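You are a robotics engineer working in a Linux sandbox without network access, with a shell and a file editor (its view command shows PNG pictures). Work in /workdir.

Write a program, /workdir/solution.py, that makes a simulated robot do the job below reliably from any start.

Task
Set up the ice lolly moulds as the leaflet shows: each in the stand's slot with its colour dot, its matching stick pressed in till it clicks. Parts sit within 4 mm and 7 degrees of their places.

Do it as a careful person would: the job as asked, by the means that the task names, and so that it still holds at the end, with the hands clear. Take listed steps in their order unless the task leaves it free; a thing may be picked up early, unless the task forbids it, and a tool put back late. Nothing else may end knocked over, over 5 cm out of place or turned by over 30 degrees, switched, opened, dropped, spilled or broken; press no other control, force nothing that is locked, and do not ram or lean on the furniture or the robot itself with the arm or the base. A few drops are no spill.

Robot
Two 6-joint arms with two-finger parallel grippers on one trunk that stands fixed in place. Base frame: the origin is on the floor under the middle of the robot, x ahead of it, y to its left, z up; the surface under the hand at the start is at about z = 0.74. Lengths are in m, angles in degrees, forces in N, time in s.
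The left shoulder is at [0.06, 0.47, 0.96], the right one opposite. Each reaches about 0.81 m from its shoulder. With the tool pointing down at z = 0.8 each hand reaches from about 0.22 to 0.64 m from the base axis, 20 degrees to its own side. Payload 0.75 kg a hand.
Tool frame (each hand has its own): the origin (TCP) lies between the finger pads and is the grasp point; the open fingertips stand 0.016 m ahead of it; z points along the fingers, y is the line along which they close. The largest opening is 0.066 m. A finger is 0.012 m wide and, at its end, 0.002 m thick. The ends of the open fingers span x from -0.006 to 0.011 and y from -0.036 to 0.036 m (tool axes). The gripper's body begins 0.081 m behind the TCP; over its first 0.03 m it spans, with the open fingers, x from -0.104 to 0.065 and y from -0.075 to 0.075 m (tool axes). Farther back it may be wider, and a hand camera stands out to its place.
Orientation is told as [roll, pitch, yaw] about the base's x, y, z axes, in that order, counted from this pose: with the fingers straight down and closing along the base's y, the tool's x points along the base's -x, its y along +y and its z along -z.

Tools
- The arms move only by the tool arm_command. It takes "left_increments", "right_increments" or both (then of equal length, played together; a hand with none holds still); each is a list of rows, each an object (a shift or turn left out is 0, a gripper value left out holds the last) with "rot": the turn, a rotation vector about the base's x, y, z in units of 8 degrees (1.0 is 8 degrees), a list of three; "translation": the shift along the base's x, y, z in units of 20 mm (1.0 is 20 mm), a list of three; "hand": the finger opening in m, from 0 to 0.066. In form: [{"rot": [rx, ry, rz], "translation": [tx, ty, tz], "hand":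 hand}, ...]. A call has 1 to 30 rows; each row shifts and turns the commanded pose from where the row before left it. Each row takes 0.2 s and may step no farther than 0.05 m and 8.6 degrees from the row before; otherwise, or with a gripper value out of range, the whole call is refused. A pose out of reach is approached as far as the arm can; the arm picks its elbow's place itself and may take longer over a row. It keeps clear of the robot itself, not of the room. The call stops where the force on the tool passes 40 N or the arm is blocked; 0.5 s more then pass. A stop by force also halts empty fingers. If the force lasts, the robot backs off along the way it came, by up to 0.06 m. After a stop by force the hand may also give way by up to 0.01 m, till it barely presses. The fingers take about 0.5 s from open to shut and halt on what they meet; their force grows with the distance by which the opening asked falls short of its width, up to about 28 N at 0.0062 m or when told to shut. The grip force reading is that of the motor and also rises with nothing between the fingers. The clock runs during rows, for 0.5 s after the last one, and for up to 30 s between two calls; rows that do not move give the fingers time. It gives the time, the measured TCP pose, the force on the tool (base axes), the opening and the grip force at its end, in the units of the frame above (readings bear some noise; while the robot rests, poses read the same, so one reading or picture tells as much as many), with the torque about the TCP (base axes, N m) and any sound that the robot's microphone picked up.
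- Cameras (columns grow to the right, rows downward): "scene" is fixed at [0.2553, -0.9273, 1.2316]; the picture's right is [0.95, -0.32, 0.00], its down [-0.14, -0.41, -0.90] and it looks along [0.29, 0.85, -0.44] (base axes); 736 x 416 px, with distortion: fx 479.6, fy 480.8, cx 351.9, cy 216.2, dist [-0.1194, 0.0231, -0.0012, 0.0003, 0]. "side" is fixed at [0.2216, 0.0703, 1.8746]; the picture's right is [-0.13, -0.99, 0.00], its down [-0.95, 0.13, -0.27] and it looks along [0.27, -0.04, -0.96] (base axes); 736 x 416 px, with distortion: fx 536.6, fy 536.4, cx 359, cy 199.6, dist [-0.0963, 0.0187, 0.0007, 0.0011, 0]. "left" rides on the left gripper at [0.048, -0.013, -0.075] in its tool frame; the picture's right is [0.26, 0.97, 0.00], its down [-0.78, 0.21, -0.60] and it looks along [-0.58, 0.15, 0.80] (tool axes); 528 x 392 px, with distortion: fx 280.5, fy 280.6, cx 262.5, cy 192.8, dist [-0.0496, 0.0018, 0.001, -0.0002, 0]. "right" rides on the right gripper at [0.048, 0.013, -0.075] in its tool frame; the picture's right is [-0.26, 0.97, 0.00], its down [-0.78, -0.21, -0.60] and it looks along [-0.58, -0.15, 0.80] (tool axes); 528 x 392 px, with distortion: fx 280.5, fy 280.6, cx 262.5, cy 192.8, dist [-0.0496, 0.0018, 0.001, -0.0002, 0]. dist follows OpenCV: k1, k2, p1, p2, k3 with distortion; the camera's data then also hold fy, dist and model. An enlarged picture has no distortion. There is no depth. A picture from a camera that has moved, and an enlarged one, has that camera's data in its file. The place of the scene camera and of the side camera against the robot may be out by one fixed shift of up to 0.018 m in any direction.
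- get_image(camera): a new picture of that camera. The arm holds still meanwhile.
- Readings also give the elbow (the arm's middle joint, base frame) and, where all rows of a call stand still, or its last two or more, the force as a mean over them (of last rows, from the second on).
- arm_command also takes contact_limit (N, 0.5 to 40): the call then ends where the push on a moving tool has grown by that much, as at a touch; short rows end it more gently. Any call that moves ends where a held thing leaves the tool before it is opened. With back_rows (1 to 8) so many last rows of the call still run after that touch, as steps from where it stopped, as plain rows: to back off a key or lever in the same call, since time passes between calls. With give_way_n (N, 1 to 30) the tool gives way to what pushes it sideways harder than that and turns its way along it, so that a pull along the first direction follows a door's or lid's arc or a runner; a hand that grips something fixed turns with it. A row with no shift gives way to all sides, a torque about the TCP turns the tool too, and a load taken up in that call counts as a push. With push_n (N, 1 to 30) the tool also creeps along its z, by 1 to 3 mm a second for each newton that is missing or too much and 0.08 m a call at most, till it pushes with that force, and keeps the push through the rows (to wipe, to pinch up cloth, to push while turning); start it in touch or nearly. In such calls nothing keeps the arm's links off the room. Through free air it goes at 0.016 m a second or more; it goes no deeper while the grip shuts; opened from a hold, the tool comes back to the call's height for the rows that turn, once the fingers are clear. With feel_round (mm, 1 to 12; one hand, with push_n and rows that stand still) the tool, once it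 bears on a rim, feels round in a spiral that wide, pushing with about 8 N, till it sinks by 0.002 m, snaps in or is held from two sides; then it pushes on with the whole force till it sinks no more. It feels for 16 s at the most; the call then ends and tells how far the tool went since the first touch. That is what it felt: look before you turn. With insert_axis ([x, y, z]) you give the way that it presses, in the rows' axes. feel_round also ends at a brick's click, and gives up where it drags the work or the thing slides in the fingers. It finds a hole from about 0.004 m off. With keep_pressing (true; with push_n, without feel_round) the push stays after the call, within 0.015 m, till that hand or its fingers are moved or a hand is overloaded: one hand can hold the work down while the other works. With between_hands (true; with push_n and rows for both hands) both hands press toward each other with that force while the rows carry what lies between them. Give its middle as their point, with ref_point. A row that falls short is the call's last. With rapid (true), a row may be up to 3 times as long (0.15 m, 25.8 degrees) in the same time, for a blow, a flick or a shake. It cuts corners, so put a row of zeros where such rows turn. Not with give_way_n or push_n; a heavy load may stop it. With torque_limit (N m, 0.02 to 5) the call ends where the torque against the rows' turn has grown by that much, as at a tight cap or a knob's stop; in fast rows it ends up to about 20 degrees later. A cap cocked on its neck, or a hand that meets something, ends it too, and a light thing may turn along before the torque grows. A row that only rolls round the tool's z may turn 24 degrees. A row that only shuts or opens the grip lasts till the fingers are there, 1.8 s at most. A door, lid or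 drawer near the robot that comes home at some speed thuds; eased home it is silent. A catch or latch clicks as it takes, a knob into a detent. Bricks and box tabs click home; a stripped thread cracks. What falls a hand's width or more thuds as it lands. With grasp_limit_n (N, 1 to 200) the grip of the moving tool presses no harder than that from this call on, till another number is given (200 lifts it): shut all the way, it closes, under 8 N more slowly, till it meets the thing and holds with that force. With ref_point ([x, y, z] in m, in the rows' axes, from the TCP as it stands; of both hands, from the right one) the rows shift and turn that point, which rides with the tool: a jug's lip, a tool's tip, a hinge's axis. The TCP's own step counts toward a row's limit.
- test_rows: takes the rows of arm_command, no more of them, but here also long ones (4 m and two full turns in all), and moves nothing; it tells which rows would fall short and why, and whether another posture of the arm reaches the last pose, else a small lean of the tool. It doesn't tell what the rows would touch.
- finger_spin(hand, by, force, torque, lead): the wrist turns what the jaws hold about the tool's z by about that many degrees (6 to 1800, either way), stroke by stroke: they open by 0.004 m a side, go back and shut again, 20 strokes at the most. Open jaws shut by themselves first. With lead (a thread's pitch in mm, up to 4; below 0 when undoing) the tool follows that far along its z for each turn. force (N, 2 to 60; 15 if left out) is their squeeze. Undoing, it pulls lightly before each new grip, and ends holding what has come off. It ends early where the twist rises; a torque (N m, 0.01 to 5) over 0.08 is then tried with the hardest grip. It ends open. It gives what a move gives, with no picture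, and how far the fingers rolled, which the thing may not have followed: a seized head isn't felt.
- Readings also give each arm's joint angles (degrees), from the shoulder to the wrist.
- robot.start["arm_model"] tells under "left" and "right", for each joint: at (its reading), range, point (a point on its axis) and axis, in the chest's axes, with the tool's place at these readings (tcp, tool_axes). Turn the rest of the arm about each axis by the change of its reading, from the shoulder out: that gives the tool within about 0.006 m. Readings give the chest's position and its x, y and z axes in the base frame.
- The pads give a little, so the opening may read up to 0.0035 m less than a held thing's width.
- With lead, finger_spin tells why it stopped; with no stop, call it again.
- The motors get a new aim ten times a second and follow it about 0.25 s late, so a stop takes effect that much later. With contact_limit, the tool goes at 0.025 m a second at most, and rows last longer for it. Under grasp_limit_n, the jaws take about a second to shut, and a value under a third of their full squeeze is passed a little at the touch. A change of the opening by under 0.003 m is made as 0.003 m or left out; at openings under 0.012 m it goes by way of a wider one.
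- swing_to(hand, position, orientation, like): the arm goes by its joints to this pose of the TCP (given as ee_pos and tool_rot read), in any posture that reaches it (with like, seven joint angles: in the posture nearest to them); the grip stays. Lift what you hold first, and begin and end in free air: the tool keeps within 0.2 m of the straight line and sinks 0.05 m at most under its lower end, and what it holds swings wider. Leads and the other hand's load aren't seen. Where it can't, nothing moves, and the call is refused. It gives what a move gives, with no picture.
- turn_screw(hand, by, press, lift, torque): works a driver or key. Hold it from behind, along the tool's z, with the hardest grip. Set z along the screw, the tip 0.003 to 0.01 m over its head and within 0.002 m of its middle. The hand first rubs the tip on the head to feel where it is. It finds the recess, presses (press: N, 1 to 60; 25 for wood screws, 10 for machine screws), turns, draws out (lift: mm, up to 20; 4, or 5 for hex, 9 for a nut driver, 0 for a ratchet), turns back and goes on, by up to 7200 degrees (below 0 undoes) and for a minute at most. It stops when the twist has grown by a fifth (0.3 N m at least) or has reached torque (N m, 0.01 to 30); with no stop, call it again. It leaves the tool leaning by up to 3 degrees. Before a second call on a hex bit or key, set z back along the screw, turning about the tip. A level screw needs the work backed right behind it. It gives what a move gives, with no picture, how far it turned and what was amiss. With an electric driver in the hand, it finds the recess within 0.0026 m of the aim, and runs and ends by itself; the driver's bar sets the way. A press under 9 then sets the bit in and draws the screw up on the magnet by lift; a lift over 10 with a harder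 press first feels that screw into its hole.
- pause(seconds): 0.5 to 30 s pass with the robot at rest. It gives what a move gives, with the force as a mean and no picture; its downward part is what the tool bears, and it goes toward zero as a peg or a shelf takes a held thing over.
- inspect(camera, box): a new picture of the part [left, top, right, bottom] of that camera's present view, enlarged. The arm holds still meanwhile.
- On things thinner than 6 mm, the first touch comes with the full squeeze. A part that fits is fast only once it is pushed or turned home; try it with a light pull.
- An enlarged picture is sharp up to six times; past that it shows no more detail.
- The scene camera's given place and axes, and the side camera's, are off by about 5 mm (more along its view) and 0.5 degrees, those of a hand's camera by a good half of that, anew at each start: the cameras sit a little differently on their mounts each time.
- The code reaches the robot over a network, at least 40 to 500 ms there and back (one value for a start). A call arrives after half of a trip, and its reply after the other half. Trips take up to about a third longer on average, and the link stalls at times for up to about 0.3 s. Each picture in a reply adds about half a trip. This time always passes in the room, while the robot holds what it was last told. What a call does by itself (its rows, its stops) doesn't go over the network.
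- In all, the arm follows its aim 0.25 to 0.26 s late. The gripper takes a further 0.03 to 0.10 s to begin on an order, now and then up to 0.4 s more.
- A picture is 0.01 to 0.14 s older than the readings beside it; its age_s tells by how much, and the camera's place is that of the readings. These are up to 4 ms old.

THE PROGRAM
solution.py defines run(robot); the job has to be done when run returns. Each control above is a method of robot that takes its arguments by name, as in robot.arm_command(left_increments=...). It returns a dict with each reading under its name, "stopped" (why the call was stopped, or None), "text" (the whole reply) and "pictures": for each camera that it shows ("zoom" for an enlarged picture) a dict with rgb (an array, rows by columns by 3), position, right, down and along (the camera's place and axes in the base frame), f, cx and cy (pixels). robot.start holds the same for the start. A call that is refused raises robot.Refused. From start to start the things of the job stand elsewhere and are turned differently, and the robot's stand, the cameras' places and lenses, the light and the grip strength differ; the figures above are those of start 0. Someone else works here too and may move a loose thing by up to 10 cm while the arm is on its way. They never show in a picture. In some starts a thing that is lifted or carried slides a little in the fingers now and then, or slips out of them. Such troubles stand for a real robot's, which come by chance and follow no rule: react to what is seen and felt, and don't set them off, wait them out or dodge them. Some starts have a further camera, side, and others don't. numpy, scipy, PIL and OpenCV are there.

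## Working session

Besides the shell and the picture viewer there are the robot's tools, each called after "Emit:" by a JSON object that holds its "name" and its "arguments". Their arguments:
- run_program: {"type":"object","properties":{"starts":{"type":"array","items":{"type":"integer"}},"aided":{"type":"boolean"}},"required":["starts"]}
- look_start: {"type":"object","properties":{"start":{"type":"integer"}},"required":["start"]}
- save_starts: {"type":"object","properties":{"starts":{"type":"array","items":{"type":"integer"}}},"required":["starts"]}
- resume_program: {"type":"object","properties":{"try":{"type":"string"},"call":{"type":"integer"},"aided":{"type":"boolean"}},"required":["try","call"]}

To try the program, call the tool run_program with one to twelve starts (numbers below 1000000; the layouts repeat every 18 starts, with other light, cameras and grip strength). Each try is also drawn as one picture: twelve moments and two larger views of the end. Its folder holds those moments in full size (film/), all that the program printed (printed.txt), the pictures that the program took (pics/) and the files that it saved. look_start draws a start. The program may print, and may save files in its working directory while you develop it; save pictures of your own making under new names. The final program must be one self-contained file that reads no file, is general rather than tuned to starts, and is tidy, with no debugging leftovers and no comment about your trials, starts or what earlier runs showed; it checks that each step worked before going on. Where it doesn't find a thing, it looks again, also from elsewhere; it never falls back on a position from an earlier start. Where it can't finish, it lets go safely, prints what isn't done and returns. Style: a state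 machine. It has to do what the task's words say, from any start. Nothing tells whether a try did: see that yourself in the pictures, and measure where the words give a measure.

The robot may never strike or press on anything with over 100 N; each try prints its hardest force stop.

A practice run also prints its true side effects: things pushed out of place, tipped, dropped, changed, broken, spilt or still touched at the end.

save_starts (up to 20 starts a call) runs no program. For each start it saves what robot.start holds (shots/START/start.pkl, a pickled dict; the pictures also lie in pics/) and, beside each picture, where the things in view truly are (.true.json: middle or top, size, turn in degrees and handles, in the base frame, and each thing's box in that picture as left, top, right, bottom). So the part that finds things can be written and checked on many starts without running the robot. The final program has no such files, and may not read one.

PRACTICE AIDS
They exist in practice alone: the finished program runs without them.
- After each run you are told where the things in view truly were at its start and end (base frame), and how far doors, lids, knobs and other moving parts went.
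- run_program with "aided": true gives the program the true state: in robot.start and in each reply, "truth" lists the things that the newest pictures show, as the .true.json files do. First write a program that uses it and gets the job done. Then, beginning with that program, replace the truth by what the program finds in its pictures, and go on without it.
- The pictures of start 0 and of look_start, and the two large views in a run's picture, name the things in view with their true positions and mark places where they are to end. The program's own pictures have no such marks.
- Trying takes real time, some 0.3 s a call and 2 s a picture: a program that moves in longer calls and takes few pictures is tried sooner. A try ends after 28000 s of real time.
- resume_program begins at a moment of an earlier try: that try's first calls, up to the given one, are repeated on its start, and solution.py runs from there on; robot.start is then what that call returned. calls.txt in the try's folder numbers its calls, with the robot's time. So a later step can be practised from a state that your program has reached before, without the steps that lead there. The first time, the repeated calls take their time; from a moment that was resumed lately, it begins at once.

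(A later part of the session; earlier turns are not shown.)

View /workdir/pics/x.png

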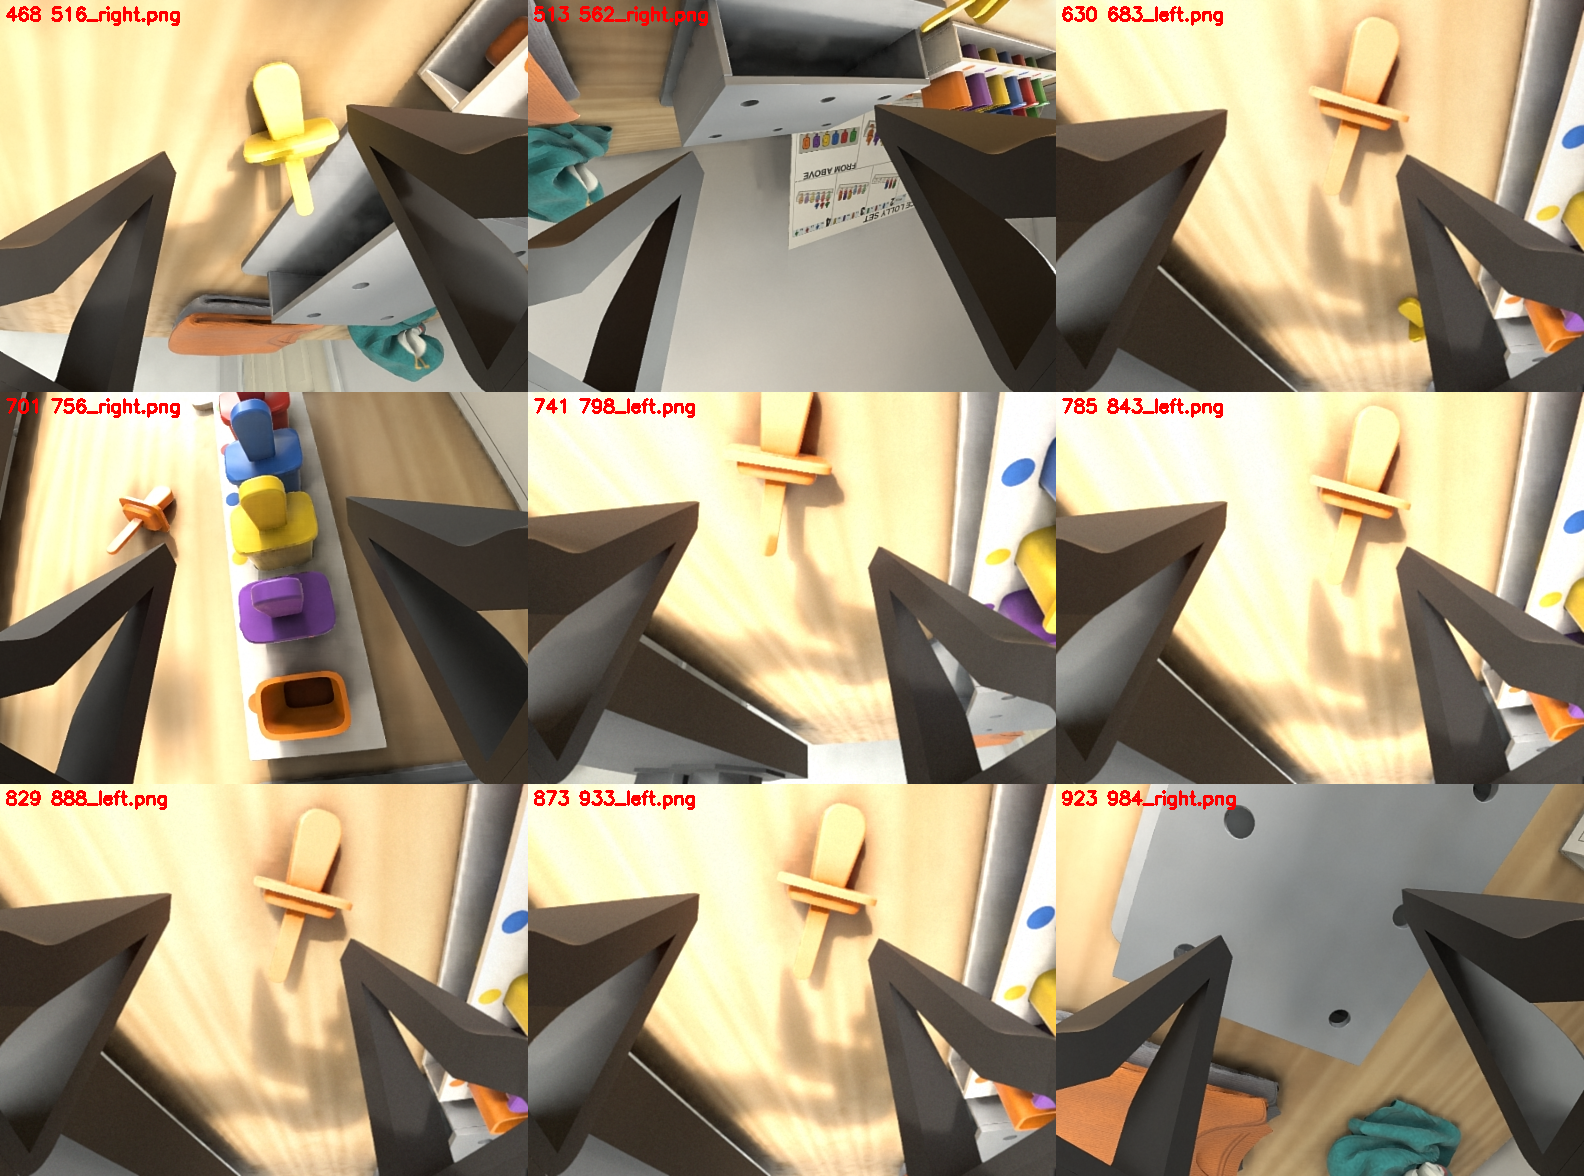

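```bash
cd /workdir && sed -n 352,426p solution.py; cat parts/65_finding.py
```

```text
        """How much each pixel looks like the plastic of that colour, from 0 to 1."""
        if colour not in self.tints:
            below, above = {"red": (25, 12), "orange": (10, 14), "yellow": (12, 20), "blue": (17, 28)}.get(
                colour, (30, 35))
            warm = self.wood_saturation + 0.22
            least = {"red": 0.4, "orange": warm, "yellow": warm - 0.04, "blue": 0.42}.get(colour, 0.3)
            off = wrapped(self.hue - HUES[colour])
            self.tints[colour] = (ramp(off, -below, 5) * ramp(-off, -above, 5) * ramp(self.saturation, least, 0.16)
                                  * ramp(self.saturation * self.value, 0.06, 0.04)).astype(np.float32)
        return self.tints[colour]

    def own(self, colour):
        return self.tint(colour) * ~self.alike

    def allowing_for(self, alike, screens=()):
        other = copy.copy(self)
        other.alike, other.screens = self.alike | alike, self.screens + list(screens)
        return other

    def with_twin(self, kind, T):
        """A copy that allows for another part of the colour sought, at pose T."""
        return self.allowing_for(grown(self.silhouette(SOLIDS[kind], T), 4),
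                                 [faces(apply(T, solid)) for solid in SOLIDS[kind]])


def white_balance(shots, solid, otherwise):
    """Gains that make the brightest nearly neutral things white, those of that solid alone if one is given."""
    areas = [cv2.blur(shot.raw, (5, 5))[... if solid is None else shot.silhouette([solid])] for shot in shots]
    pixels = np.vstack([area.reshape(-1, 3)[::7] for area in areas]) / 255
    least, most = pixels.min(1), pixels.max(1)
    pale = (most < 0.96) & (least > 0.55 * most) & (least > 0.35)
    if pale.sum() < 500:
        return otherwise
    white = pixels[pale & (least >= np.percentile(least[pale], 80 if solid is None else 30))]
    return np.clip(np.median(white[:, 1:2] / white, 0), 0.85, 1.2)


def strung(shot, T, loop):
    """Points evenly along a closed convex loop at pose T. Rows: point, pixel, outward normal in the picture."""
    pixels = shot.project(apply(T, loop))
    sides = np.roll(pixels, -1, 0) - pixels
    normals = unit(sides[:, ::-1] * [1, -1])
    normals *= np.sign((normals * (pixels - pixels.mean(0))).sum())
    marks = np.r_[0, np.cumsum(np.linalg.norm(sides, axis=1))]
    count = int(np.clip(marks[-1] / 2.5, 8, 200))
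    place = np.interp(marks[-1] * np.arange(count) / count, marks, np.arange(len(marks))) % len(sides)
    side, share = place.astype(int), (place % 1)[:, None]
    points = loop[side] * (1 - share) + np.roll(loop, -1, 0)[side] * share
    return np.c_[points, shot.project(apply(T, points)), normals[side]]


def outline(shot, T, solid):
    order = cv2.convexHull(shot.project(apply(T, solid)).astype(np.float32), returnPoints=False)[:, 0]
    return strung(shot, T, solid[order])


def depth_in(loop, pixels):
    """How deep the pixels lie inside a strung loop."""
    return ((loop[:, 3:5] * loop[:, 5:7]).sum(1) - pixels @ loop[:, 5:7].T).min(1)


def screened(eye, points, hulls, margin):
    """Which points have one of the convex hulls, grown by the margin, between them and the eye."""
    hidden = np.zeros(len(points), bool)
    for planes in hulls:
        near, far = (at @ planes[:, :3].T + planes[:, 3] - margin for at in (eye, points))
        share = near / np.where(near == far, 1e-12, near - far)
        enter = np.where(near > 0, np.where(far < 0, share, np.inf), 0).max(1)
        hidden |= enter < np.where((near <= 0) & (far > 0), share, 1).min(1)
    return hidden


def in_sight(shot, points):
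    return shot.shows(points, 4) & ~screened(shot.T[:3, 3], points, shot.screens, 0.0005)



# ---------------------------------------------------------------- finding things

CELL = 0.002
GRID = np.stack(np.meshgrid(np.arange(0.16, 0.90, CELL), np.arange(-0.72, 0.76, CELL), indexing="ij"), -1)
DRAINER_TOP = TABLE + 0.062
DRAINER_HOLES = np.array([(x, y) for x in (-0.0475, 0.0475) for y in (-0.072, 0, 0.072)])


def overhead(shot, image, height):
    """The image as seen on the level grid at that height, and where it can be trusted."""
    points = np.dstack([GRID, np.full(GRID.shape[:2], height)])
    pixels, steep = shot.project(points), unit(shot.T[:3, 3] - points)[..., 2] > 0.55
    return sample(image.astype(np.float32), pixels), shot.shows(points) & steep & (
        sample(grown(shot.blind, 2).astype(np.float32), pixels) < 0.5)


def pooled(layers):
    """Mean of (values, trusted) layers; 0 where none is trusted."""
    return sum(values * trusted for values, trusted in layers) / np.maximum(sum(trusted for _, trusted in layers), 1)


def best_placing(score, points, weights, yaws, allowed):
    """The level pose at which the weighted points collect the most from the score grid: (sum, place, yaw)."""
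    score, best = score.astype(np.float32), (-np.inf, None, None)
    size = int(np.linalg.norm(points, axis=1).max() / CELL) + 2
    for yaw in yaws:
        kernel = np.zeros((2 * size + 1,) * 2, np.float32)
        cells = np.round(points @ about(2, yaw)[:2, :2].T / CELL).astype(int) + size
        np.add.at(kernel, tuple(cells.T), weights)
        sums = np.where(allowed, cv2.filter2D(score, -1, kernel, borderType=cv2.BORDER_CONSTANT), -np.inf)
        cell = np.unravel_index(sums.argmax(), sums.shape)
        best = max(best, (sums[cell], GRID[cell], yaw), key=lambda found: found[0])
    return best


def find_drainer(shots):
    """Pose of the drainer's top from its six holes."""
    radius = np.linalg.norm(np.mgrid[-7:8, -7:8], axis=0) * CELL
    hole, around = [(mask / mask.sum()).astype(np.float32)
                    for mask in (radius < 0.0058, np.abs(radius - 0.011) < 0.0022)]
    layers = []
    for shot in shots:
        light, trusted = overhead(shot, np.log(shot.rgb.mean(2) + 0.03), DRAINER_TOP)
        palest = np.where(np.abs(shot.hue - 220) < 40, 0.38, shot.wood_saturation - 0.17)
        grey = overhead(shot, shot.saturation < palest, DRAINER_TOP)[0] * trusted
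        level = cv2.filter2D(light, -1, around)
        rough = np.sqrt(np.maximum(cv2.filter2D(light ** 2, -1, around) - level ** 2, 0))
        contrast = level - cv2.filter2D(light, -1, hole)
        plain = cv2.filter2D(grey, -1, around)
        layers.append((np.clip(contrast - 3 * rough, 0, 1) ** 0.5 * (plain > 0.85), plain > 0.85))
    score, everywhere = pooled(layers), np.ones(GRID.shape[:2], bool)
    _, _, yaw = best_placing(cv2.dilate(score, np.ones((2, 2))), DRAINER_HOLES, 1, range(-90, 90, 3), everywhere)
    total, place, yaw = best_placing(score, DRAINER_HOLES, 1, np.arange(yaw - 3, yaw + 3.1, 0.5), everywhere)
    return pose(about(2, yaw), (*place, DRAINER_TOP)) if total > 1.2 else None


def find_leaflet(shots, stand):
    """Pose of the middle of the leaflet's foot: the long edge behind the stand where wood gives way to paper."""
    paper = pooled([overhead(shot, 1 - 2 * ramp(shot.saturation, shot.wood_saturation - 0.14, 0.1), TABLE)
                    for shot in shots])
    points = np.stack(np.meshgrid(np.arange(-0.012, 0.013, 0.004), np.arange(-0.24, 0.241, 0.004)), -1).reshape(-1, 2)
    points = points[np.abs(points[:, 0]) > 0.001]
    weights = np.where((points[:, 0] > 0) & (np.abs(points[:, 1]) < 0.21), 1, -1) / len(points)
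    behind = (GRID[..., 0] > stand[0, 3] + 0.09) & (np.abs(GRID[..., 1] - stand[1, 3]) < 0.25)
    total, place, yaw = best_placing(paper, points, weights, np.arange(-15, 16, 1.5), behind)
    return pose(about(2, yaw), (*place, TABLE)) if total > 0.4 else None


def find_heaps(shots):
    """Boxes round big coloured things such as folded clothes."""
    def vivid(shot):
        return (shot.saturation > shot.wood_saturation + 0.17) | (
            (np.abs(wrapped(shot.hue - 30)) > 30) & (shot.saturation > 0.35))

    mask = pooled([overhead(shot, vivid(shot), TABLE + 0.04) for shot in shots]) > 0.5
    mask = ~grown(~grown(mask, 2), 20)
    heaps = []
    for contour in cv2.findContours(grown(mask, 18).astype(np.uint8), cv2.RETR_EXTERNAL, cv2.CHAIN_APPROX_NONE)[0]:
        centre, size, yaw = cv2.minAreaRect((GRID[contour[:, 0, 1], contour[:, 0, 0]] / MM).astype(np.float32))
        foot = pose(about(2, yaw), (*np.array(centre) * MM, TABLE))
        heaps.append(box(foot, (0, 0, 21), (*np.array(size) / 2 + 4, 21)))
    return heaps


def box_corners(T, half):
    return apply(T, np.array(list(itertools.product((-1, 1), repeat=3))) * half)


def cover_for(shot, world, colour):
    """Where a part of that colour could lie hidden: behind fingers, other parts, the stand or the drainer."""
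    tops = world.drainer_boxes()[:3] + [box(world.stand, (0, 0, -2), (164, 42, 2))]
    return hiding(shot, colour) | shot.silhouette([box_corners(*top) for top in tops])


def rest_prior(kind, T, loose=1):
    """How far a part at rest may be from this pose."""
    if kind == "mould":
        return belief((25, 25, 5), (1.5 * loose, 1.5 * loose, 25))
    return belief((25, 25, 6), (6 * loose, 8 * loose, 25), about(2, heading(T[:, 2])))


USUAL_TURNS = [(kind, about(2, yaw) @ R) for kind in RESTS for R in RESTS[kind].values()
               for yaw in range(0, 180 if abs(R[2, 2]) > 0.99 else 360, 15)]
ODD_TURNS = [(kind, about(2, yaw) @ about(1, tilt) @ about(2, roll)) for kind in RESTS for yaw in range(0, 360, 20)
             for tilt in (20, 45, 65, 90, 115, 140) for roll in range(0, 180, 45)]


def sifted(shot, world, colour):
    """A copy of the shot in which the leaflet's drawings and cloth of that colour are not taken for parts."""
    alike = np.zeros_like(shot.alike)
    if world.leaflet is not None:
        alike |= shot.silhouette([box_corners(*box(world.leaflet @ pose(about(1, 27)), (0, 0, 150), (0, 210, 130)))])
    for heap in world.heaps:
        cloth = shot.silhouette([box_corners(*heap)])
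        alike |= cloth & (7 * shot.tint(colour)[cloth].sum() > (cloth & ~shot.blind).sum())
    return shot.allowing_for(alike)


def patches_of(shots, colour, each=3):
    """Patches of that colour that could be a loose part, the plainest few for each place: (shot, pixel)."""
    found = []
    for shot in shots:
        _, _, stats, centres = cv2.connectedComponentsWithStats(grown(shot.own(colour) > 0.5, 1).astype(np.uint8))
        for pixels, centre in zip(stats[1:, 4], centres[1:]):
            place = shot.on_level(centre, TABLE + 0.025)
            area = pixels * (shot.local(place)[2] / shot.focal[0] / MM) ** 2
            if 200 < area < 40000 and pixels > 60 and 0.1 < place[0] < 0.88 and abs(place[1]) < 0.75:
                found.append((pixels * in_sight(shot, place + circle(0.04)).mean() ** 6, place, shot, centre))
    chosen = []
    for patch in sorted(found, key=lambda patch: -patch[0]):
        if sum(np.linalg.norm(patch[1] - other[1]) < 0.04 for other in chosen) < each:
            chosen.append(patch)
    return [patch[2:] for patch in chosen]


def floors_at(shot, pixel, world):
    """Heights of the surfaces on which a part seen at that pixel could lie."""
    floors = [TABLE + 0.003]
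    moulds = [part_boxes("mould", part.T)[0] for part in world.parts.values() if part.seated and part.kind == "mould"]
    for T, half in world.drainer_boxes()[:1] + world.heaps + [world.stand_box(), BENCH_TOP] + moulds:
        top = T[2, 3] + half[2]
        if (np.abs(apply(inverse(T), shot.on_level(pixel[None], top + 0.02)))[0, :2] < half[:2] + 0.01).all():
            floors.append(top)
    return np.unique(np.round(floors, 3))


def guesses_at(shot, pixel, proof, floor, turns, count):
    """For each kind, the poses on that floor whose outlines best fit the colour round the pixel: (kind, pose)."""
    per_metre = shot.focal[0] / shot.local(shot.on_level(pixel, floor + 0.025))[2]
    zoom, half, slack = min(1.0, 400 / per_metre), 30, 18
    warp = np.array([[zoom, 0, half + slack - zoom * pixel[0]], [0, zoom, half + slack - zoom * pixel[1]]])
    window = cv2.warpAffine(cv2.GaussianBlur(proof, (0, 0), 0.4 / zoom), warp, (2 * (half + slack) + 1,) * 2,
                            borderValue=-0.05)
    found = []
    for kind, R in turns:
        height = floor + (0.002 if kind == "stick" and R[2, 2] > 0.99 else -lowest(kind, pose(R)))
        T = pose(R, shot.on_level(pixel, height))
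        shape = draw(np.zeros((2 * half + 1,) * 2, np.uint8),
                     [(shot.project(apply(T, solid)) - pixel) * zoom + half for solid in SOLIDS[kind]])
        _, total, _, at = cv2.minMaxLoc(cv2.matchTemplate(window, shape.astype(np.float32), cv2.TM_CCORR))
        found.append((total, kind, pose(R, shot.on_level(pixel + (np.array(at) - slack) / zoom, height))))
    found.sort(key=lambda guess: -guess[0])
    return [(kind, T) for kind in RESTS
            for T in unlike([T for total, sort, T in found if sort == kind and total > 0][:12 * count], 99, 30)[:count]]


def like(T, reference):
    """T, or T after a half turn about its own axis, whichever is nearer to the reference."""
    return min(T @ HALF_TURN, key=lambda option: apart(option, reference)[1])


def mismatch(T, reference):
    return apart(like(T, reference), reference)


def unlike(poses, distance, angle):
    """The poses without those that are within this distance (mm) and angle (degrees) of an earlier one."""
    kept = []
    for T in poses:
        if all(np.greater(mismatch(T, other), (distance, angle)).any() for other in kept):
            kept.append(T)
    return kept


@dataclass
class Sighting:
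    kind: str
    T: np.ndarray
    gain: float = 0.0
    quality: float = 0.0


def likelihood(kind, T):
    """1 for a part that lies as parts usually do, less for any other attitude."""
    ups = np.array([R[2] for R in RESTS[kind].values()])
    cosine = (np.abs(ups[:, :2]) @ np.abs(T[2, :2]) + ups[:, 2] * T[2, 2]).max()
    return 1 - 0.25 * ramp(np.arccos(min(cosine, 1)) / DEG, 15, 15)


def weigh(views, colour, guess, loose):
    """Fit a resting part in every view (shot, cover) of it; pool the poses and see how much colour is explained."""
    slack, prior = np.diag([2.0] * 3 + [1.0] * 3) ** 2, rest_prior(guess.kind, guess.T, loose)
    information, pull, gain, quality = prior, np.zeros(6), 0.0, 0.0
    for shot, cover in views:
        fit = part_fit(shot, guess.kind, colour, guess.T, belief([4] * 3, [5] * 3) + prior, (6, 4, 3, 2), cover)
        gain += fit.gain
        if fit.score > 0.6:
            weight = fit.information @ np.linalg.inv(np.eye(6) + slack @ fit.information)
            information, pull = information + weight, pull + weight @ difference(fit.T, guess.T)
            quality = max(quality, fit.score * min(fit.length / 120, 1))
    T = nudged(guess.T, np.linalg.solve(information, pull))
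    return Sighting(guess.kind, T, likelihood(guess.kind, T) * gain / max(len(views), 1), quality)


def sightings(shots, world, colour, thorough=False):
    """The poses in which parts of that colour may be lying, judged by all the shots, the likeliest first."""
    shots = [sifted(shot, world, colour) for shot in shots]
    covers = {shot: cover_for(shot, world, colour) for shot in shots}
    turns, count, loose = (USUAL_TURNS + ODD_TURNS, 6, 3) if thorough else (USUAL_TURNS, 3, 1)
    guesses = []
    for shot, pixel in patches_of(shots, colour):
        proof = evidence(shot, colour, covers[shot])
        for floor in floors_at(shot, pixel, world):
            for kind, T in guesses_at(shot, pixel, proof, floor, turns, count):
                fit = part_fit(shot, kind, colour, T, rest_prior(kind, T, loose), (8, 5, 3, 2), covers[shot])
                if fit.score > 0.55 and all(kind != other.kind or np.greater(mismatch(fit.T, other.T), (8, 15)).any()
                                            for other in guesses):
                    guesses.append(Sighting(kind, fit.T))

    def views_of(T):
        showing = [shot for shot in shots if shot.shows(T[:3, 3], 0)]
        return [(shot, covers[shot]) for shot in sorted(showing, key=lambda s: apart(s.T, T)[0])[:5]]

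    for keep in (None, 8):
        guesses = sorted((weigh(views_of(guess.T), colour, guess, loose) for guess in guesses[:keep]),
                         key=lambda guess: -guess.gain * guess.quality)
        guesses = [guess for k, guess in enumerate(guesses) if guess.gain > 0 and guess.quality > 0.4 and sum(
            other.kind == guess.kind and apart(other.T, guess.T)[0] < 40 for other in guesses[:k]) < 2]
    return guesses


def find_pair(shots, world, colour):
    """The mould and the stick of that colour that together explain the most: {kind: pose}."""
    found = [guess for guess in sightings(shots, world, colour) if guess.quality > 0.65]
    pairs = [pair for pair in itertools.combinations(found, 2)
             if pair[0].kind != pair[1].kind and apart(pair[0].T, pair[1].T)[0] > 30]
    best = max(pairs, key=lambda pair: sum(guess.gain * guess.quality for guess in pair), default=found[:1])
    return {guess.kind: guess.T for guess in best}


def order_from(rows):
    """The order of the six colours from rows that each show a part of it."""
    seen = [(a[0], b[0]) for row in rows for a, b in zip(row, row[1:])]
    order = max(itertools.permutations(HUES), key=lambda order: sum(map(seen.count, zip(order, order[1:]))))
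    if not all(pair in seen for pair in zip(order, order[1:])):
        raise Setback("the stand's dots are not all to be seen")
    return order


def stand_from(row, order):
    """The pose of the stand from a row of its dots."""
    places, dots = np.array([place for _, place in row]), DOTS[[order.index(colour) for colour, _ in row]]
    R = about(2, heading(places[-1] - places[0]))
    return pose(R, places.mean(0) - R @ dots.mean(0))
```

```bash
cd /workdir && cat parts/80_scout.py
```

```text
# ---------------------------------------------------------------- looking about

# Tool poses of the left arm (x, y, azimuth, lean, roll) from which its camera covers its half of the table.
SWEEP = ((0.32, 0.35, -45, 45, -135), (0.56, 0.45, 0, 30, -135), (0.62, 0.35, 0, 30, -135),
         (0.56, 0.25, -20, 45, -135), (0.52, 0.08, -45, 45, -135), (0.38, 0.15, -45, 30, -135),
         (0.32, 0.05, -45, 30, -135))
# Views of the stand by the left arm: place along it, azimuth, lean, roll and distance.
STAND_VIEWS = ((0.04, -10, 30, -90, 0.27), (0.06, -15, 25, 0, 0.25), (0.06, -30, 30, 30, 0.28))
LOOKALIKES = pose(np.array([about(2, 90), about(1, 180), about(1, 180) @ about(2, 90)]))
# Ways in which a part can lie between the fingers.
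PINCHED = [pose(about(1, swing), PINCH) @ pose(about(2, roll), (x, 0, z)) for swing in range(0, 360, 15)
           for roll in (0, 90) for x in (-0.008, 0, 0.008) for z in np.arange(-0.036, 0.04, 0.009)]
# Ways in which it can be askew there.
SLIPS = np.array([nudged(pose(p=PINCH), step) @ pose(p=-PINCH)
                  for step in itertools.product((-6, 0, 6), [0], (0, 6), *[(-18, 0, 18)] * 3)])


def corners(shape, T):
    return apply(T, np.vstack([solid[::len(solid) // 12] for solid in SHAPES[shape]]))


class Scout:
    """Keeps the picture of the world true, with the hands' cameras."""

    def __init__(self, world, arms, navigator):
        self.world, self.arms, self.navigator = world, arms, navigator
        self.detours = {hand: itertools.cycle([np.zeros(3), *circle(0.03, 4)]) for hand in HANDS}

    def view(self, arm, goal):
        self.navigator.travel(arm, goal, None if arm.held else WIDE_OPEN)
        return arm.look()

    def view_of(self, arm, part, points, near):
        """A picture of these points of the part, and round it, from somewhere near that tool pose."""
        return self.view(arm, self.navigator.vantage(arm, near, points, arm.opening if arm.held else WIDE_OPEN, part))

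    def sweep(self, arm):
        """Pictures of this arm's half of the table, from slightly other places each time."""
        side, detour = SIDE[arm.hand], next(self.detours[arm.hand])
        self.navigator.make_room_for(arm)
        return [self.view(arm, pose(aim(azimuth * side, lean, roll * side), detour + (x, y * side, 1.1)))
                for x, y, azimuth, lean, roll in SWEEP]

    def stand_views(self, arm, middle):
        """Close pictures of this arm's half of the stand."""
        side, shots = SIDE[arm.hand], []
        self.navigator.make_room_for(arm)
        for along, azimuth, lean, roll, distance in STAND_VIEWS:
            R = aim(azimuth * side, lean, roll * side)
            eye = middle + [0, along * side, 0] - distance * sight_line(arm, R)
            T = pose(R, np.maximum(eye - R @ arm.mount[:3, 3], [-1, -1, 0.92]))
            if np.isfinite(strain(arm.joints(T))):
                shots.append(self.view(arm, T))
        return shots

    def survey(self):
        """Look over the whole table, calibrate the arms on the stand and find everything."""
        world, shots = self.world, []
        for arm in self.arms.values():
            shots += self.sweep(arm)
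            arm.balance(shots)
            places = [place for shot in shots for _, place in dot_row(shot)]
            if places:
                shots += self.stand_views(arm, np.percentile(places, (10, 90), 0).mean(0) - [DOT_OFFSET, 0, 0])
        rows = [dot_row(shot) for shot in shots[::-1]]
        world.order = order_from(rows)
        world.stand = calibrate(self.arms.values(), shots, world.order, stand_from(max(rows, key=len), world.order))
        for arm in self.arms.values():
            arm.balance(shots, box_corners(*world.stand_box()))
        self.find_fixtures(shots)
        for colour in HUES:
            for kind, T in find_pair(shots, world, colour).items():
                world.parts[kind, colour].T = T

    def find_fixtures(self, shots):
        world = self.world
        drainer, leaflet = find_drainer(shots), find_leaflet(shots, world.stand)
        world.drainer = world.drainer if drainer is None else drainer
        world.leaflet = world.leaflet if leaflet is None else leaflet
        world.heaps = find_heaps(shots)

    def stand_seen(self, shot, guess=None):
        """Correct the pose of the stand from one picture, if it is about where it was thought or is guessed to be."""
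        world, prior = self.world, belief((4, 4, 2), (0.6, 0.6, 1.5))
        guess = world.stand if guess is None else guess
        for _ in range(3):
            fit = stand_fit(shot, world.order, levelled(guess, STAND_TOP), prior, wide=True)
            if fit.support < 35 or not dots_near(shot, world.order, fit.T, 0.002):
                break
            if apart(fit.T, levelled(guess, STAND_TOP))[0] < 10:
                world.move_stand(fit.T)
                return True
            guess = fit.T
        return False

    def find_stand(self):
        """Look for the stand anew, first where it was and then over the whole table."""
        world, arms = self.world, [arm for arm in self.arms.values() if not arm.held]
        for look in (lambda arm: self.stand_views(arm, world.stand[:3, 3]), self.sweep):
            for arm in arms:
                for shot in sorted(filter(dot_row, look(arm)), key=lambda shot: -len(dot_row(shot))):
                    if self.stand_seen(shot, stand_from(dot_row(shot), world.order)):
                        return
        raise Setback("the stand is not to be seen")

    def apart_from_partner(self, shot, part):
        """The shot, allowing for the other part of that colour if that one is in the stand or in the hand."""
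        partner = self.world.partner(part)
        if partner is shot.arm.held:
            return shot.with_twin(partner.kind, shot.arm.T @ shot.arm.in_hand)
        return shot.with_twin(partner.kind, partner.T) if partner.seated else shot

    def lying_fit(self, shot, part, starts, prior):
        shot = sifted(self.apart_from_partner(shot, part), self.world, part.colour)
        return best_fit(shot, part.kind, part.colour, starts, prior, cover_for(shot, self.world, part.colour))

    def recognised(self, shot, part):
        """Correct the pose of a lying part from a picture of all of it, if that shows it as it was thought to lie."""
        prior = belief((6, 6, 3), (4, 4, 8))
        starts = [nudged(part.T, np.r_[shift, 0, 0, 0]) for shift in np.vstack([np.zeros(3), circle(8, 4)])]
        fit = self.lying_fit(shot, part, starts, prior)
        doubt = fit.score < 0.75 or self.lying_fit(shot, part, fit.T @ LOOKALIKES, prior).gain > fit.gain + 10
        if fit.score < 0.6 or fit.length < 30 or (doubt and not part.studied):
            return False
        part.T = fit.T
        for other in self.world.loose():
            if other is not part and apart(other.T, part.T)[0] < 130 and shot.shows(corners(other.kind, other.T)).all():
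                fit = self.lying_fit(shot, other, [other.T], prior)
                other.T = fit.T if fit.score > 0.8 and fit.length > 150 else other.T
        return True

    def still_there(self, shot, part):
        """Correct the pose of a lying part from close by, unless the picture speaks against its being there."""
        fit = self.lying_fit(shot, part, [part.T], belief((3, 3, 1.5), (1.5, 1.5, 4)))
        if fit.score > 0.6 and fit.length > 30 and np.less(apart(fit.T, part.T), (8, 12)).all():
            part.T = fit.T
            return True
        return fit.length < 60

    def seen_in_hand(self, shot, arm, spread=((4, 1.5, 4), (2.5, 8, 2.5))):
        """Correct the pose of the part in that arm's fingers; the spread is given in the tool's axes."""
        part, tool = arm.held, arm.T
        shot = self.apart_from_partner(shot, part)
        cover = hiding(shot, part.colour)

        def fit_from(in_hand, least=0):
            prior = belief(*np.maximum(spread, least), tool[:3, :3], tool[:3, :3] @ (PINCH - in_hand[:3, 3]))
            return best_fit(shot, part.kind, part.colour, [tool @ in_hand], prior, cover)

        def likeliest(guesses):
            proof = evidence(shot, part.colour, cover)
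            return sorted(guesses, key=lambda guess: -proof[shot.silhouette(SOLIDS[part.kind], tool @ guess)].sum())

        fit = fit_from(arm.in_hand)
        if fit.score < 0.8:
            guesses = [shifted(arm.in_hand, slide * UP) for slide in (0.005, 0.01)]
            rivals = [fit_from(guess) for guess in guesses + unlike(likeliest(PINCHED)[:80], 10, 20)[:12]]
            rivals += [fit_from(guess, [[2], [6]]) for guess in unlike(likeliest(SLIPS @ arm.in_hand)[:40], 6, 12)[:8]]
            fit = max([fit] + [rival for rival in rivals if rival.score > 0.7],
                      key=lambda rival: rival.gain - sum(mismatch(rival.T, tool @ arm.in_hand)) / 2)
        if fit.score < 0.6 or fit.length < 40:
            return False
        arm.in_hand = inverse(tool) @ fit.T
        return True

    def seen_in_slot(self, shot, part):
        """Correct the pose of a mould, or of a stick with its mould, that is in the stand."""
        goal, slot = self.world.goal(part), self.world.goal(self.world.parts["mould", part.colour])
        shot, prior = self.apart_from_partner(shot, part), belief((2, 2, 2), (3, 3, 3), lever=slot[:3, 3] - goal[:3, 3])
        starts = [nudged(slot, (0, 0, 0, *tip, 0)) @ inverse(slot) @ goal
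                  for tip in ((0, 0), (8, 0), (-8, 0), (0, 8), (0, -8))]
        shape, cover = "seated " + part.kind, hiding(shot, part.colour)
        fit = best_fit(shot, shape, part.colour, starts, prior, cover, goal)
        if apart(fit.T, goal)[1] > 5:
            prior = belief((2, 2, 2), (10, 10, 5), lever=slot[:3, 3] - fit.T[:3, 3])
            fit = best_fit(shot, shape, part.colour, [fit.T, nudged(fit.T, difference(fit.T, goal) / 2)], prior, cover)
        if fit.score < 0.65 or fit.length < 80:
            return False
        part.T = fit.T
        if part.kind == "stick":
            self.world.partner(part).T = fit.T @ inverse(STICK_IN_MOULD)
        return True

    def confirm(self, part):
        """Find the stand anew with a free hand and see whether the part is in its place there."""
        self.find_stand()
        place = self.world.goal(part)[:3, 3]
        arm = min((arm for arm in self.arms.values() if not arm.held), key=lambda arm: -SIDE[arm.hand] * place[1])
        if not any([self.seen_in_slot(shot, part) for shot in self.stand_views(arm, place)]):
            part.lose(self.world.goal(part))
            raise Setback(f"the {part} is not in its place")

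    def study(self, part, place):
        """Look at a place from three sides and take the part's pose from that, if it lies there."""
        options = {arm: self.navigator.viewpoints(arm, place) for arm in self.arms.values() if not arm.held}
        arm = max(options, key=lambda arm: np.exp(-options[arm][2]).sum())
        (q, eyes, costs), shots = options[arm], []
        self.navigator.make_room_for(arm)
        for _ in range(min(3, len(q))):
            best = costs.argmin()
            shots.append(self.apart_from_partner(self.view(arm, q[best]), part))
            aside = np.linalg.norm(unit(eyes - place) - unit(eyes[best] - place), axis=1)
            costs = costs + 5 * np.exp(-np.square(aside / 0.5))
        found = sightings(shots, self.world, part.colour, thorough=True)
        for k, guess in enumerate(found):
            expected = np.linalg.norm(guess.T[:3, 3] - place) < 0.1 and not self.world.occupied(guess.T[:3, 3])
            if guess.kind == part.kind and (expected or guess.quality > 0.7) and all(
                    apart(other.T, guess.T)[0] > 30 for other in found[:k]):
                part.T, part.studied = guess.T, True
                return True
        return False

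    def locate(self, part):
        """Look over the table anew, then for the part: where it was, where its colour shows, under the drainer."""
        world, shots = self.world, [shot for arm in self.arms.values() for shot in self.sweep(arm)]
        self.find_fixtures(shots)
        last = part.leads[:1]
        shots = [sifted(self.apart_from_partner(shot, part), world, part.colour) for shot in shots]
        leads = [guess.T[:3, 3] for guess in sightings(shots, world, part.colour) if guess.kind == part.kind][:2]
        leads += [np.r_[place[:2], TABLE + 0.025] for place in last]
        leads += [shot.on_level(pixel, TABLE + 0.025) for shot, pixel in patches_of(shots, part.colour, 1)]
        leads = sorted(leads, key=world.occupied)[:5]
        if world.drainer is not None:
            leads.append(world.drainer[:3, 3] - 0.04 * UP)
        part.leads = last + leads
        found = any(self.study(part, place) for k, place in enumerate(leads)
                    if all(np.linalg.norm(place - other) > 0.05 for other in leads[:k]))
        part.leads = last
        return found
```

```bash
cd /workdir && cp solution.py final_v6.py && rm -f resume.txt && cat off.py && cat devrun.py && sed -n '/def vantage/,$p' parts/75_travel.py && python build.py devrun.py && df -h . | tail -1
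```

```text
from dev import *
import lib,os
def load_run(d):
    d=glob.glob(f'/workdir/runs/{d}*')[0]; LOG,C=pickle.load(open(d+'/log.pkl','rb')); return d,LOG,C
def load_state(d,call):
    n=max(n for n in (int(os.path.basename(f)[6:-4]) for f in glob.glob(d+'/state_*.pkl')) if n<=call)
    class Un(pickle.Unpickler):
        def persistent_load(s,p): return None if p=='robot' else getattr(lib,p)
    job=Un(open(f'{d}/state_{n}.pkl','rb')).load()[0]
    for p in job.world.parts.values(): p.__dict__.setdefault("tried",[]); p.__dict__.setdefault("leads",[])
    return job
def shot_at(job,LOG,i):
    h=LOG[i][1]['camera']; arm=job.arms[h]; arm.take(next(r for n,k,r in LOG[i::-1] if h+'_ee_pos' in r)); return arm.look(LOG[i][2]['pictures'][h])
def truth_at(LOG,i,name):
    return next((t for n,k,r in LOG[i::-1] for t in r.get('truth',[]) if t['name']==name),None)
def est(T): return 'None' if T is None else f"{(T[:3,3]*1e3).round().astype(int).tolist()} {np.arccos(np.clip(T[2,2],-1,1))/DEG:.0f} {heading(T[:,2] if abs(T[2,2])<.95 else T[:,0]):.0f}"
def overlay(sh,items=(),mask=None,label=''):
    im=img(sh).copy()
    if mask is not None: im[mask]=im[mask]//2+np.uint8([0,100,100])
    for kind,T in items:
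        for p in lines_of(sh,kind,T)[:,3:5]: cv2.circle(im,tuple(np.round(p).astype(int).tolist()),1,(0,255,255),-1)
    cv2.putText(im,label,(3,14),0,.5,(255,0,255),1); return im
import pickle,time,os,traceback
np.set_printoptions(suppress=True,precision=1,linewidth=200)
LOG=[]; TRUTH={}; CASES=[]
import builtins
_trace=[]
def print(*a,**k):
    if not _trace: _trace.append(open('trace.txt','w'))
    t=' '.join(str(x) for x in a); _trace[0].write(t+'\n'); _trace[0].flush()
    if t[:1] not in ' [': builtins.print(f'#{len(LOG)-1}',t[:200],flush=True)
class Rec:
    def __init__(s,robot): s.r=robot; s.start=robot.start; s.Refused=robot.Refused; s.note('start',{},robot.start)
    def note(s,n,k,r):
        LOG.append((n,k,r))
        for t in r.get('truth',[]): TRUTH[t['name']]=t
        if r.get('heard') or r.get('stopped'): print('     !',len(LOG)-1,r.get('heard'),str(r.get('stopped'))[:150])
    def __getattr__(s,n):
        f=getattr(s.r,n)
        def g(**k):
            r=f(**k); s.note(n,k,r); return r
        return g
def true_of(part):
    t=TRUTH.get(f'{part.colour} lolly {part.kind}')
    return '' if not t else f"true {(np.array(t['centre'])*1e3).round().astype(int).tolist()} {t['tilt']:.0f} {t['yaw']:.0f}"
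def est(T): return 'None' if T is None else f"{(T[:3,3]*1e3).round().astype(int).tolist()} {np.arccos(np.clip(T[2,2],-1,1))/DEG:.0f} {heading(T[:,0]):.0f}"
FITS=[]
_best_fit=best_fit
def best_fit(*a,**k):
    f=_best_fit(*a,**k); FITS.append(f); return f
_stand_fit=stand_fit
def stand_fit(*a,**k):
    f=_stand_fit(*a,**k); FITS.append(f); return f
def traced(name):
    f=getattr(Scout,name)
    def g(self,shot,*a,**k):
        FITS.clear(); x=a[0] if a and name!='stand_seen' else None
        get=lambda: self.world.stand if x is None else (x.in_hand if isinstance(x,Arm) else x.T)
        before=get(); part=x.held if isinstance(x,Arm) else x; w=self.world
        case=dict(name=name,call=len(LOG)-1,cam=shot.T.copy(),gains=shot.arm.gains,blind=np.packbits(shot.blind),stand=w.stand,drainer=w.drainer,order=w.order,tool=shot.arm.T,opening=shot.arm.opening,hand=shot.arm.hand,
                  held=shot.arm.held and (shot.arm.held.kind,shot.arm.T@shot.arm.in_hand))
        if part: case.update(kind=part.kind,colour=part.colour,T=x.T@x.in_hand if isinstance(x,Arm) else x.T,holder=x.T if isinstance(x,Arm) else None,goal=w.goal(part),partner=w.partner(part).T if w.partner(part).seated else None,truth=TRUTH.get(f'{part.colour} lolly {part.kind}'))
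        case['picture']=next((r['pictures'][shot.arm.hand] for n,k2,r in LOG[::-1] if n=='get_image' and shot.arm.hand in r['pictures'] and np.allclose(joints_near(shot.arm.hand,camera_pose(r['pictures'][shot.arm.hand])@inverse(shot.arm.given_mount),shot.q),shot.q,atol=.05)),None); case['true_stand']=TRUTH.get('lolly stand'); CASES.append(case)
        ok=f(self,shot,*a,**k); case['ok']=ok; fit=FITS[0]
        if name=='seen_in_slot': before=self.world.goal(x)
        print(f"     {name} #{len(LOG)-1} {'ok' if ok else 'NO'} s{fit.score:.2f} n{fit.support} L{fit.length:.0f} fits{len(FITS)}",difference(like(get(),before),before) if ok else '',
              [round(float(g.gain/max(fit.gain,1)),2) for g in FITS[1:2]] if name=='recognised' else '')
        return ok
    setattr(Scout,name,g)
for n in ('stand_seen','recognised','still_there','seen_in_hand','seen_in_slot'): traced(n)
_study=Scout.study
def study(self,part,place):
    ok=_study(self,part,place); print('     study',part,(place*1e3).round(),ok,est(part.T),true_of(part),'#',len(LOG)-1); return ok
Scout.study=study
def rel(arm):
    p=arm.held; t=TRUTH.get(f'{p.colour} lolly {p.kind}'); st=TRUTH.get('lolly stand')
    if not t or not st: return ''
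    if p.kind=='stick': m=TRUTH[f'{p.colour} lolly mould']; g=np.array(m['centre'])+[0,0,.0325]; mt=m['tilt']
    else: g=apply(pose(about(2,st['yaw']),np.array(st['centre'])+[0,0,.022]),np.array([[SLOT_PLACES[JOB.world.order.index(p.colour)],0,0]]))[0]; mt=0
    return f"true rel {(np.array(t['centre'])-g)*1e3} tilt {t['tilt']:.0f}/{mt:.0f} est rel {difference(arm.T@arm.in_hand,JOB.target)[:3]} F{arm.reply[arm.hand+'_contact_force']}"
_follow=Arm.follow
def follow(self,legs,*a,**k):
    _follow(self,legs,*a,**k); who=[f.name for f in traceback.extract_stack()[-5:-1]]
    if self.held and {'insert','press','lower'}&set(who): print('       ',len(LOG)-1,who[-2],rel(self))
Arm.follow=follow
_glide=Arm.glide
def glide(self,*poses,**k):
    _glide(self,*poses,**k); e=difference(self.T,poses[-1])
    if np.linalg.norm(e[:3])>5: print('        missed',len(LOG)-1,traceback.extract_stack()[-2].name,e)
Arm.glide=glide
class Pick(pickle.Pickler):
    def persistent_id(s,o): return 'robot' if isinstance(o,Rec) else (o.__name__ if isinstance(o,type) and o.__module__==Rec.__module__ else None)
def dev_run(robot):
    global JOB
    R=Rec(robot); t0=time.time(); base=0
    if 'scene' in robot.start['pictures'] and robot.start.get('t',9)<1: job=Job(R); state=job.survey
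    else:
        path=open('/workdir/resume.txt').read().strip()
        class Un(pickle.Unpickler):
            def persistent_load(s,p): return R if p=='robot' else globals()[p]
        job,name,base=Un(open(path,'rb')).load(); [p.__dict__.setdefault('leads',[]) for p in job.world.parts.values()]; job.planner=Planner(job.world,job.arms); state=getattr(job,name); LOG[:0]=[('old',{},{})]*base
    JOB=job
    try:
        while state:
            name=state.__name__; p=job.part; a=job.arm
            if name in ('choose','check') and job.planner:
                try:
                    P,job.planner=job.planner,None; o,job.outlook=job.outlook,None
                    Pick(open(f'state_{len(LOG)-1}.pkl','wb')).dump((job,name,len(LOG)-1))
                except Exception as e: print('nopickle',e)
                job.planner,job.outlook=P,o
            s=f'[{len(LOG)-1} {time.time()-t0:.0f}s] {name}'
            if name in ('approach','grasp'):
                r=job.reach; s+=f" {p} {r.arm.hand} {r.grasp.feature} c{r.cost:.1f} g{r.grasp.cost:.1f} w{r.grasp.width/MM:.0f} l{lean_of(r.grasp.T):.0f} wl{lean_of(r.T):.0f} gap{clearance(placed(r.T,hand_balls(r.arm.hand,r.opening)),job.world.boxes(p),0)/MM:.0f} {est(p.T)} {true_of(p)}"
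            elif a and a.held: s+=f" {a.hand} o{a.opening/MM:.1f} l{lean_of(inverse(a.in_hand)):.0f} F{a.reply[a.hand+'_contact_force']} {est(a.T@a.in_hand)} {true_of(a.held)}"
            elif name=='choose' and p: s+=f' after {p} {est(p.T)} {true_of(p)}'
            print(s,flush=True)
            try: state=state()
            except (Setback,R.Refused) as trouble: state=job.after(trouble,state)
            if name=='survey' and job.planner: print('   errands',[str(p) for p in job.errands],'stand',est(job.world.stand),'drainer',est(job.world.drainer))
            if time.time()-t0>LIMIT or len(LOG)>1500: print('dev time limit'); break
    except Exception: print(' ',traceback.format_exc()); print('CRASH',traceback.format_exc()[-150:])
    finally:
        st=TRUTH.get('lolly stand')
        if st and job.world.order:
            out=[]
            for p in job.world.parts.values():
                t=TRUTH.get(f'{p.colour} lolly {p.kind}')
                g=apply(pose(about(2,st['yaw']),np.array(st['centre'])+[0,0,.022+(.0325 if p.kind=='stick' else 0)]),np.array([[SLOT_PLACES[job.world.order.index(p.colour)],0,0]]))[0]
                out.append(f"{p.colour[0]}{p.kind[0]} "+(f"{np.linalg.norm(t['centre']-g)*1e3:.0f}/{t['tilt']:.0f}" if t else '?'))
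            print('END',f'{time.time()-t0:.0f}s',' '.join(out))
        pickle.dump((LOG,CASES),open('log.pkl','wb'))
import sys
LIMIT=12000
run=dev_run
    def vantage(self, arm, T, points, opening, part):
        """A free posture near the tool pose T from which the camera looks down on the most of the points."""
        across = np.arange(-0.06, 0.061, 0.02)
        offsets = np.array(list(itertools.product(across, across, (0, 0.025, 0.05))))
        turns = np.array([(0, 0), (0, 20), (0, -20), (0, 40), (0, -40), (20, 0), (-20, 0)])
        tools = T @ pose(about(0, turns[:, 0]) @ about(1, turns[:, 1]))
        q = arm.joints(shifted(tools[:, None], offsets))
        costs = 0.05 * strain(q) + 2.5 * np.linalg.norm(offsets, axis=1) + 0.005 * np.abs(turns).sum(1)[:, None]
        q, costs = q[np.isfinite(costs)], costs[np.isfinite(costs)]
        if not len(q):
            raise Setback(f"the {arm.hand} arm cannot reach there")
        eyes = arm.camera_at(q)[:, :3, 3]
        clear = arm.sees(q, points, opening) & ~blocked(eyes, points, self.world.boxes(part, arm.held))
        merit = (clear * ramp(unit(eyes[:, None] - points)[..., 2], 0.35, 0.7)).mean(1) - costs
        return q[np.argmax(merit + 100 * np.minimum(self.gaps(arm, q, opening), 0.012))]

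    def viewpoints(self, arm, target):
        """Free postures from which the hand's camera has the target above its fingertips: postures, eyes, costs."""
        toward, distances = heading(target - shoulder(arm.hand)), np.array([0.19, 0.24, 0.30])
        R = np.array([aim(toward + swing, lean, roll) for swing in range(-75, 76, 25) for lean in range(0, 71, 14)
                      for roll in range(-135, 136, 45)])
        eyes = target - distances[:, None, None] * sight_line(arm, R)
        q = arm.joints(pose(R, eyes - R @ arm.mount[:3, 3])).reshape(-1, 6)
        costs = strain(q) + np.abs(q - arm.q).max(-1) / 150 + 0.4 * np.repeat(np.arange(len(distances)), len(R))
        able = np.isfinite(costs)
        q, eyes, costs = q[able], eyes.reshape(-1, 3)[able], costs[able]
        patch = target + np.vstack([circle(0.015, 4), circle(0.04, 8)])
        costs += 6 * blocked(eyes, patch, self.world.fixtures()).mean(1)
        free = (self.gaps(arm, q, WIDE_OPEN) > 0.03) & (arm.pose_at(q)[:, 2, 3] > TABLE + 0.07)
        return q[free], eyes[free], costs[free]
/dev/vda        252G   38G   44G  46% /
```

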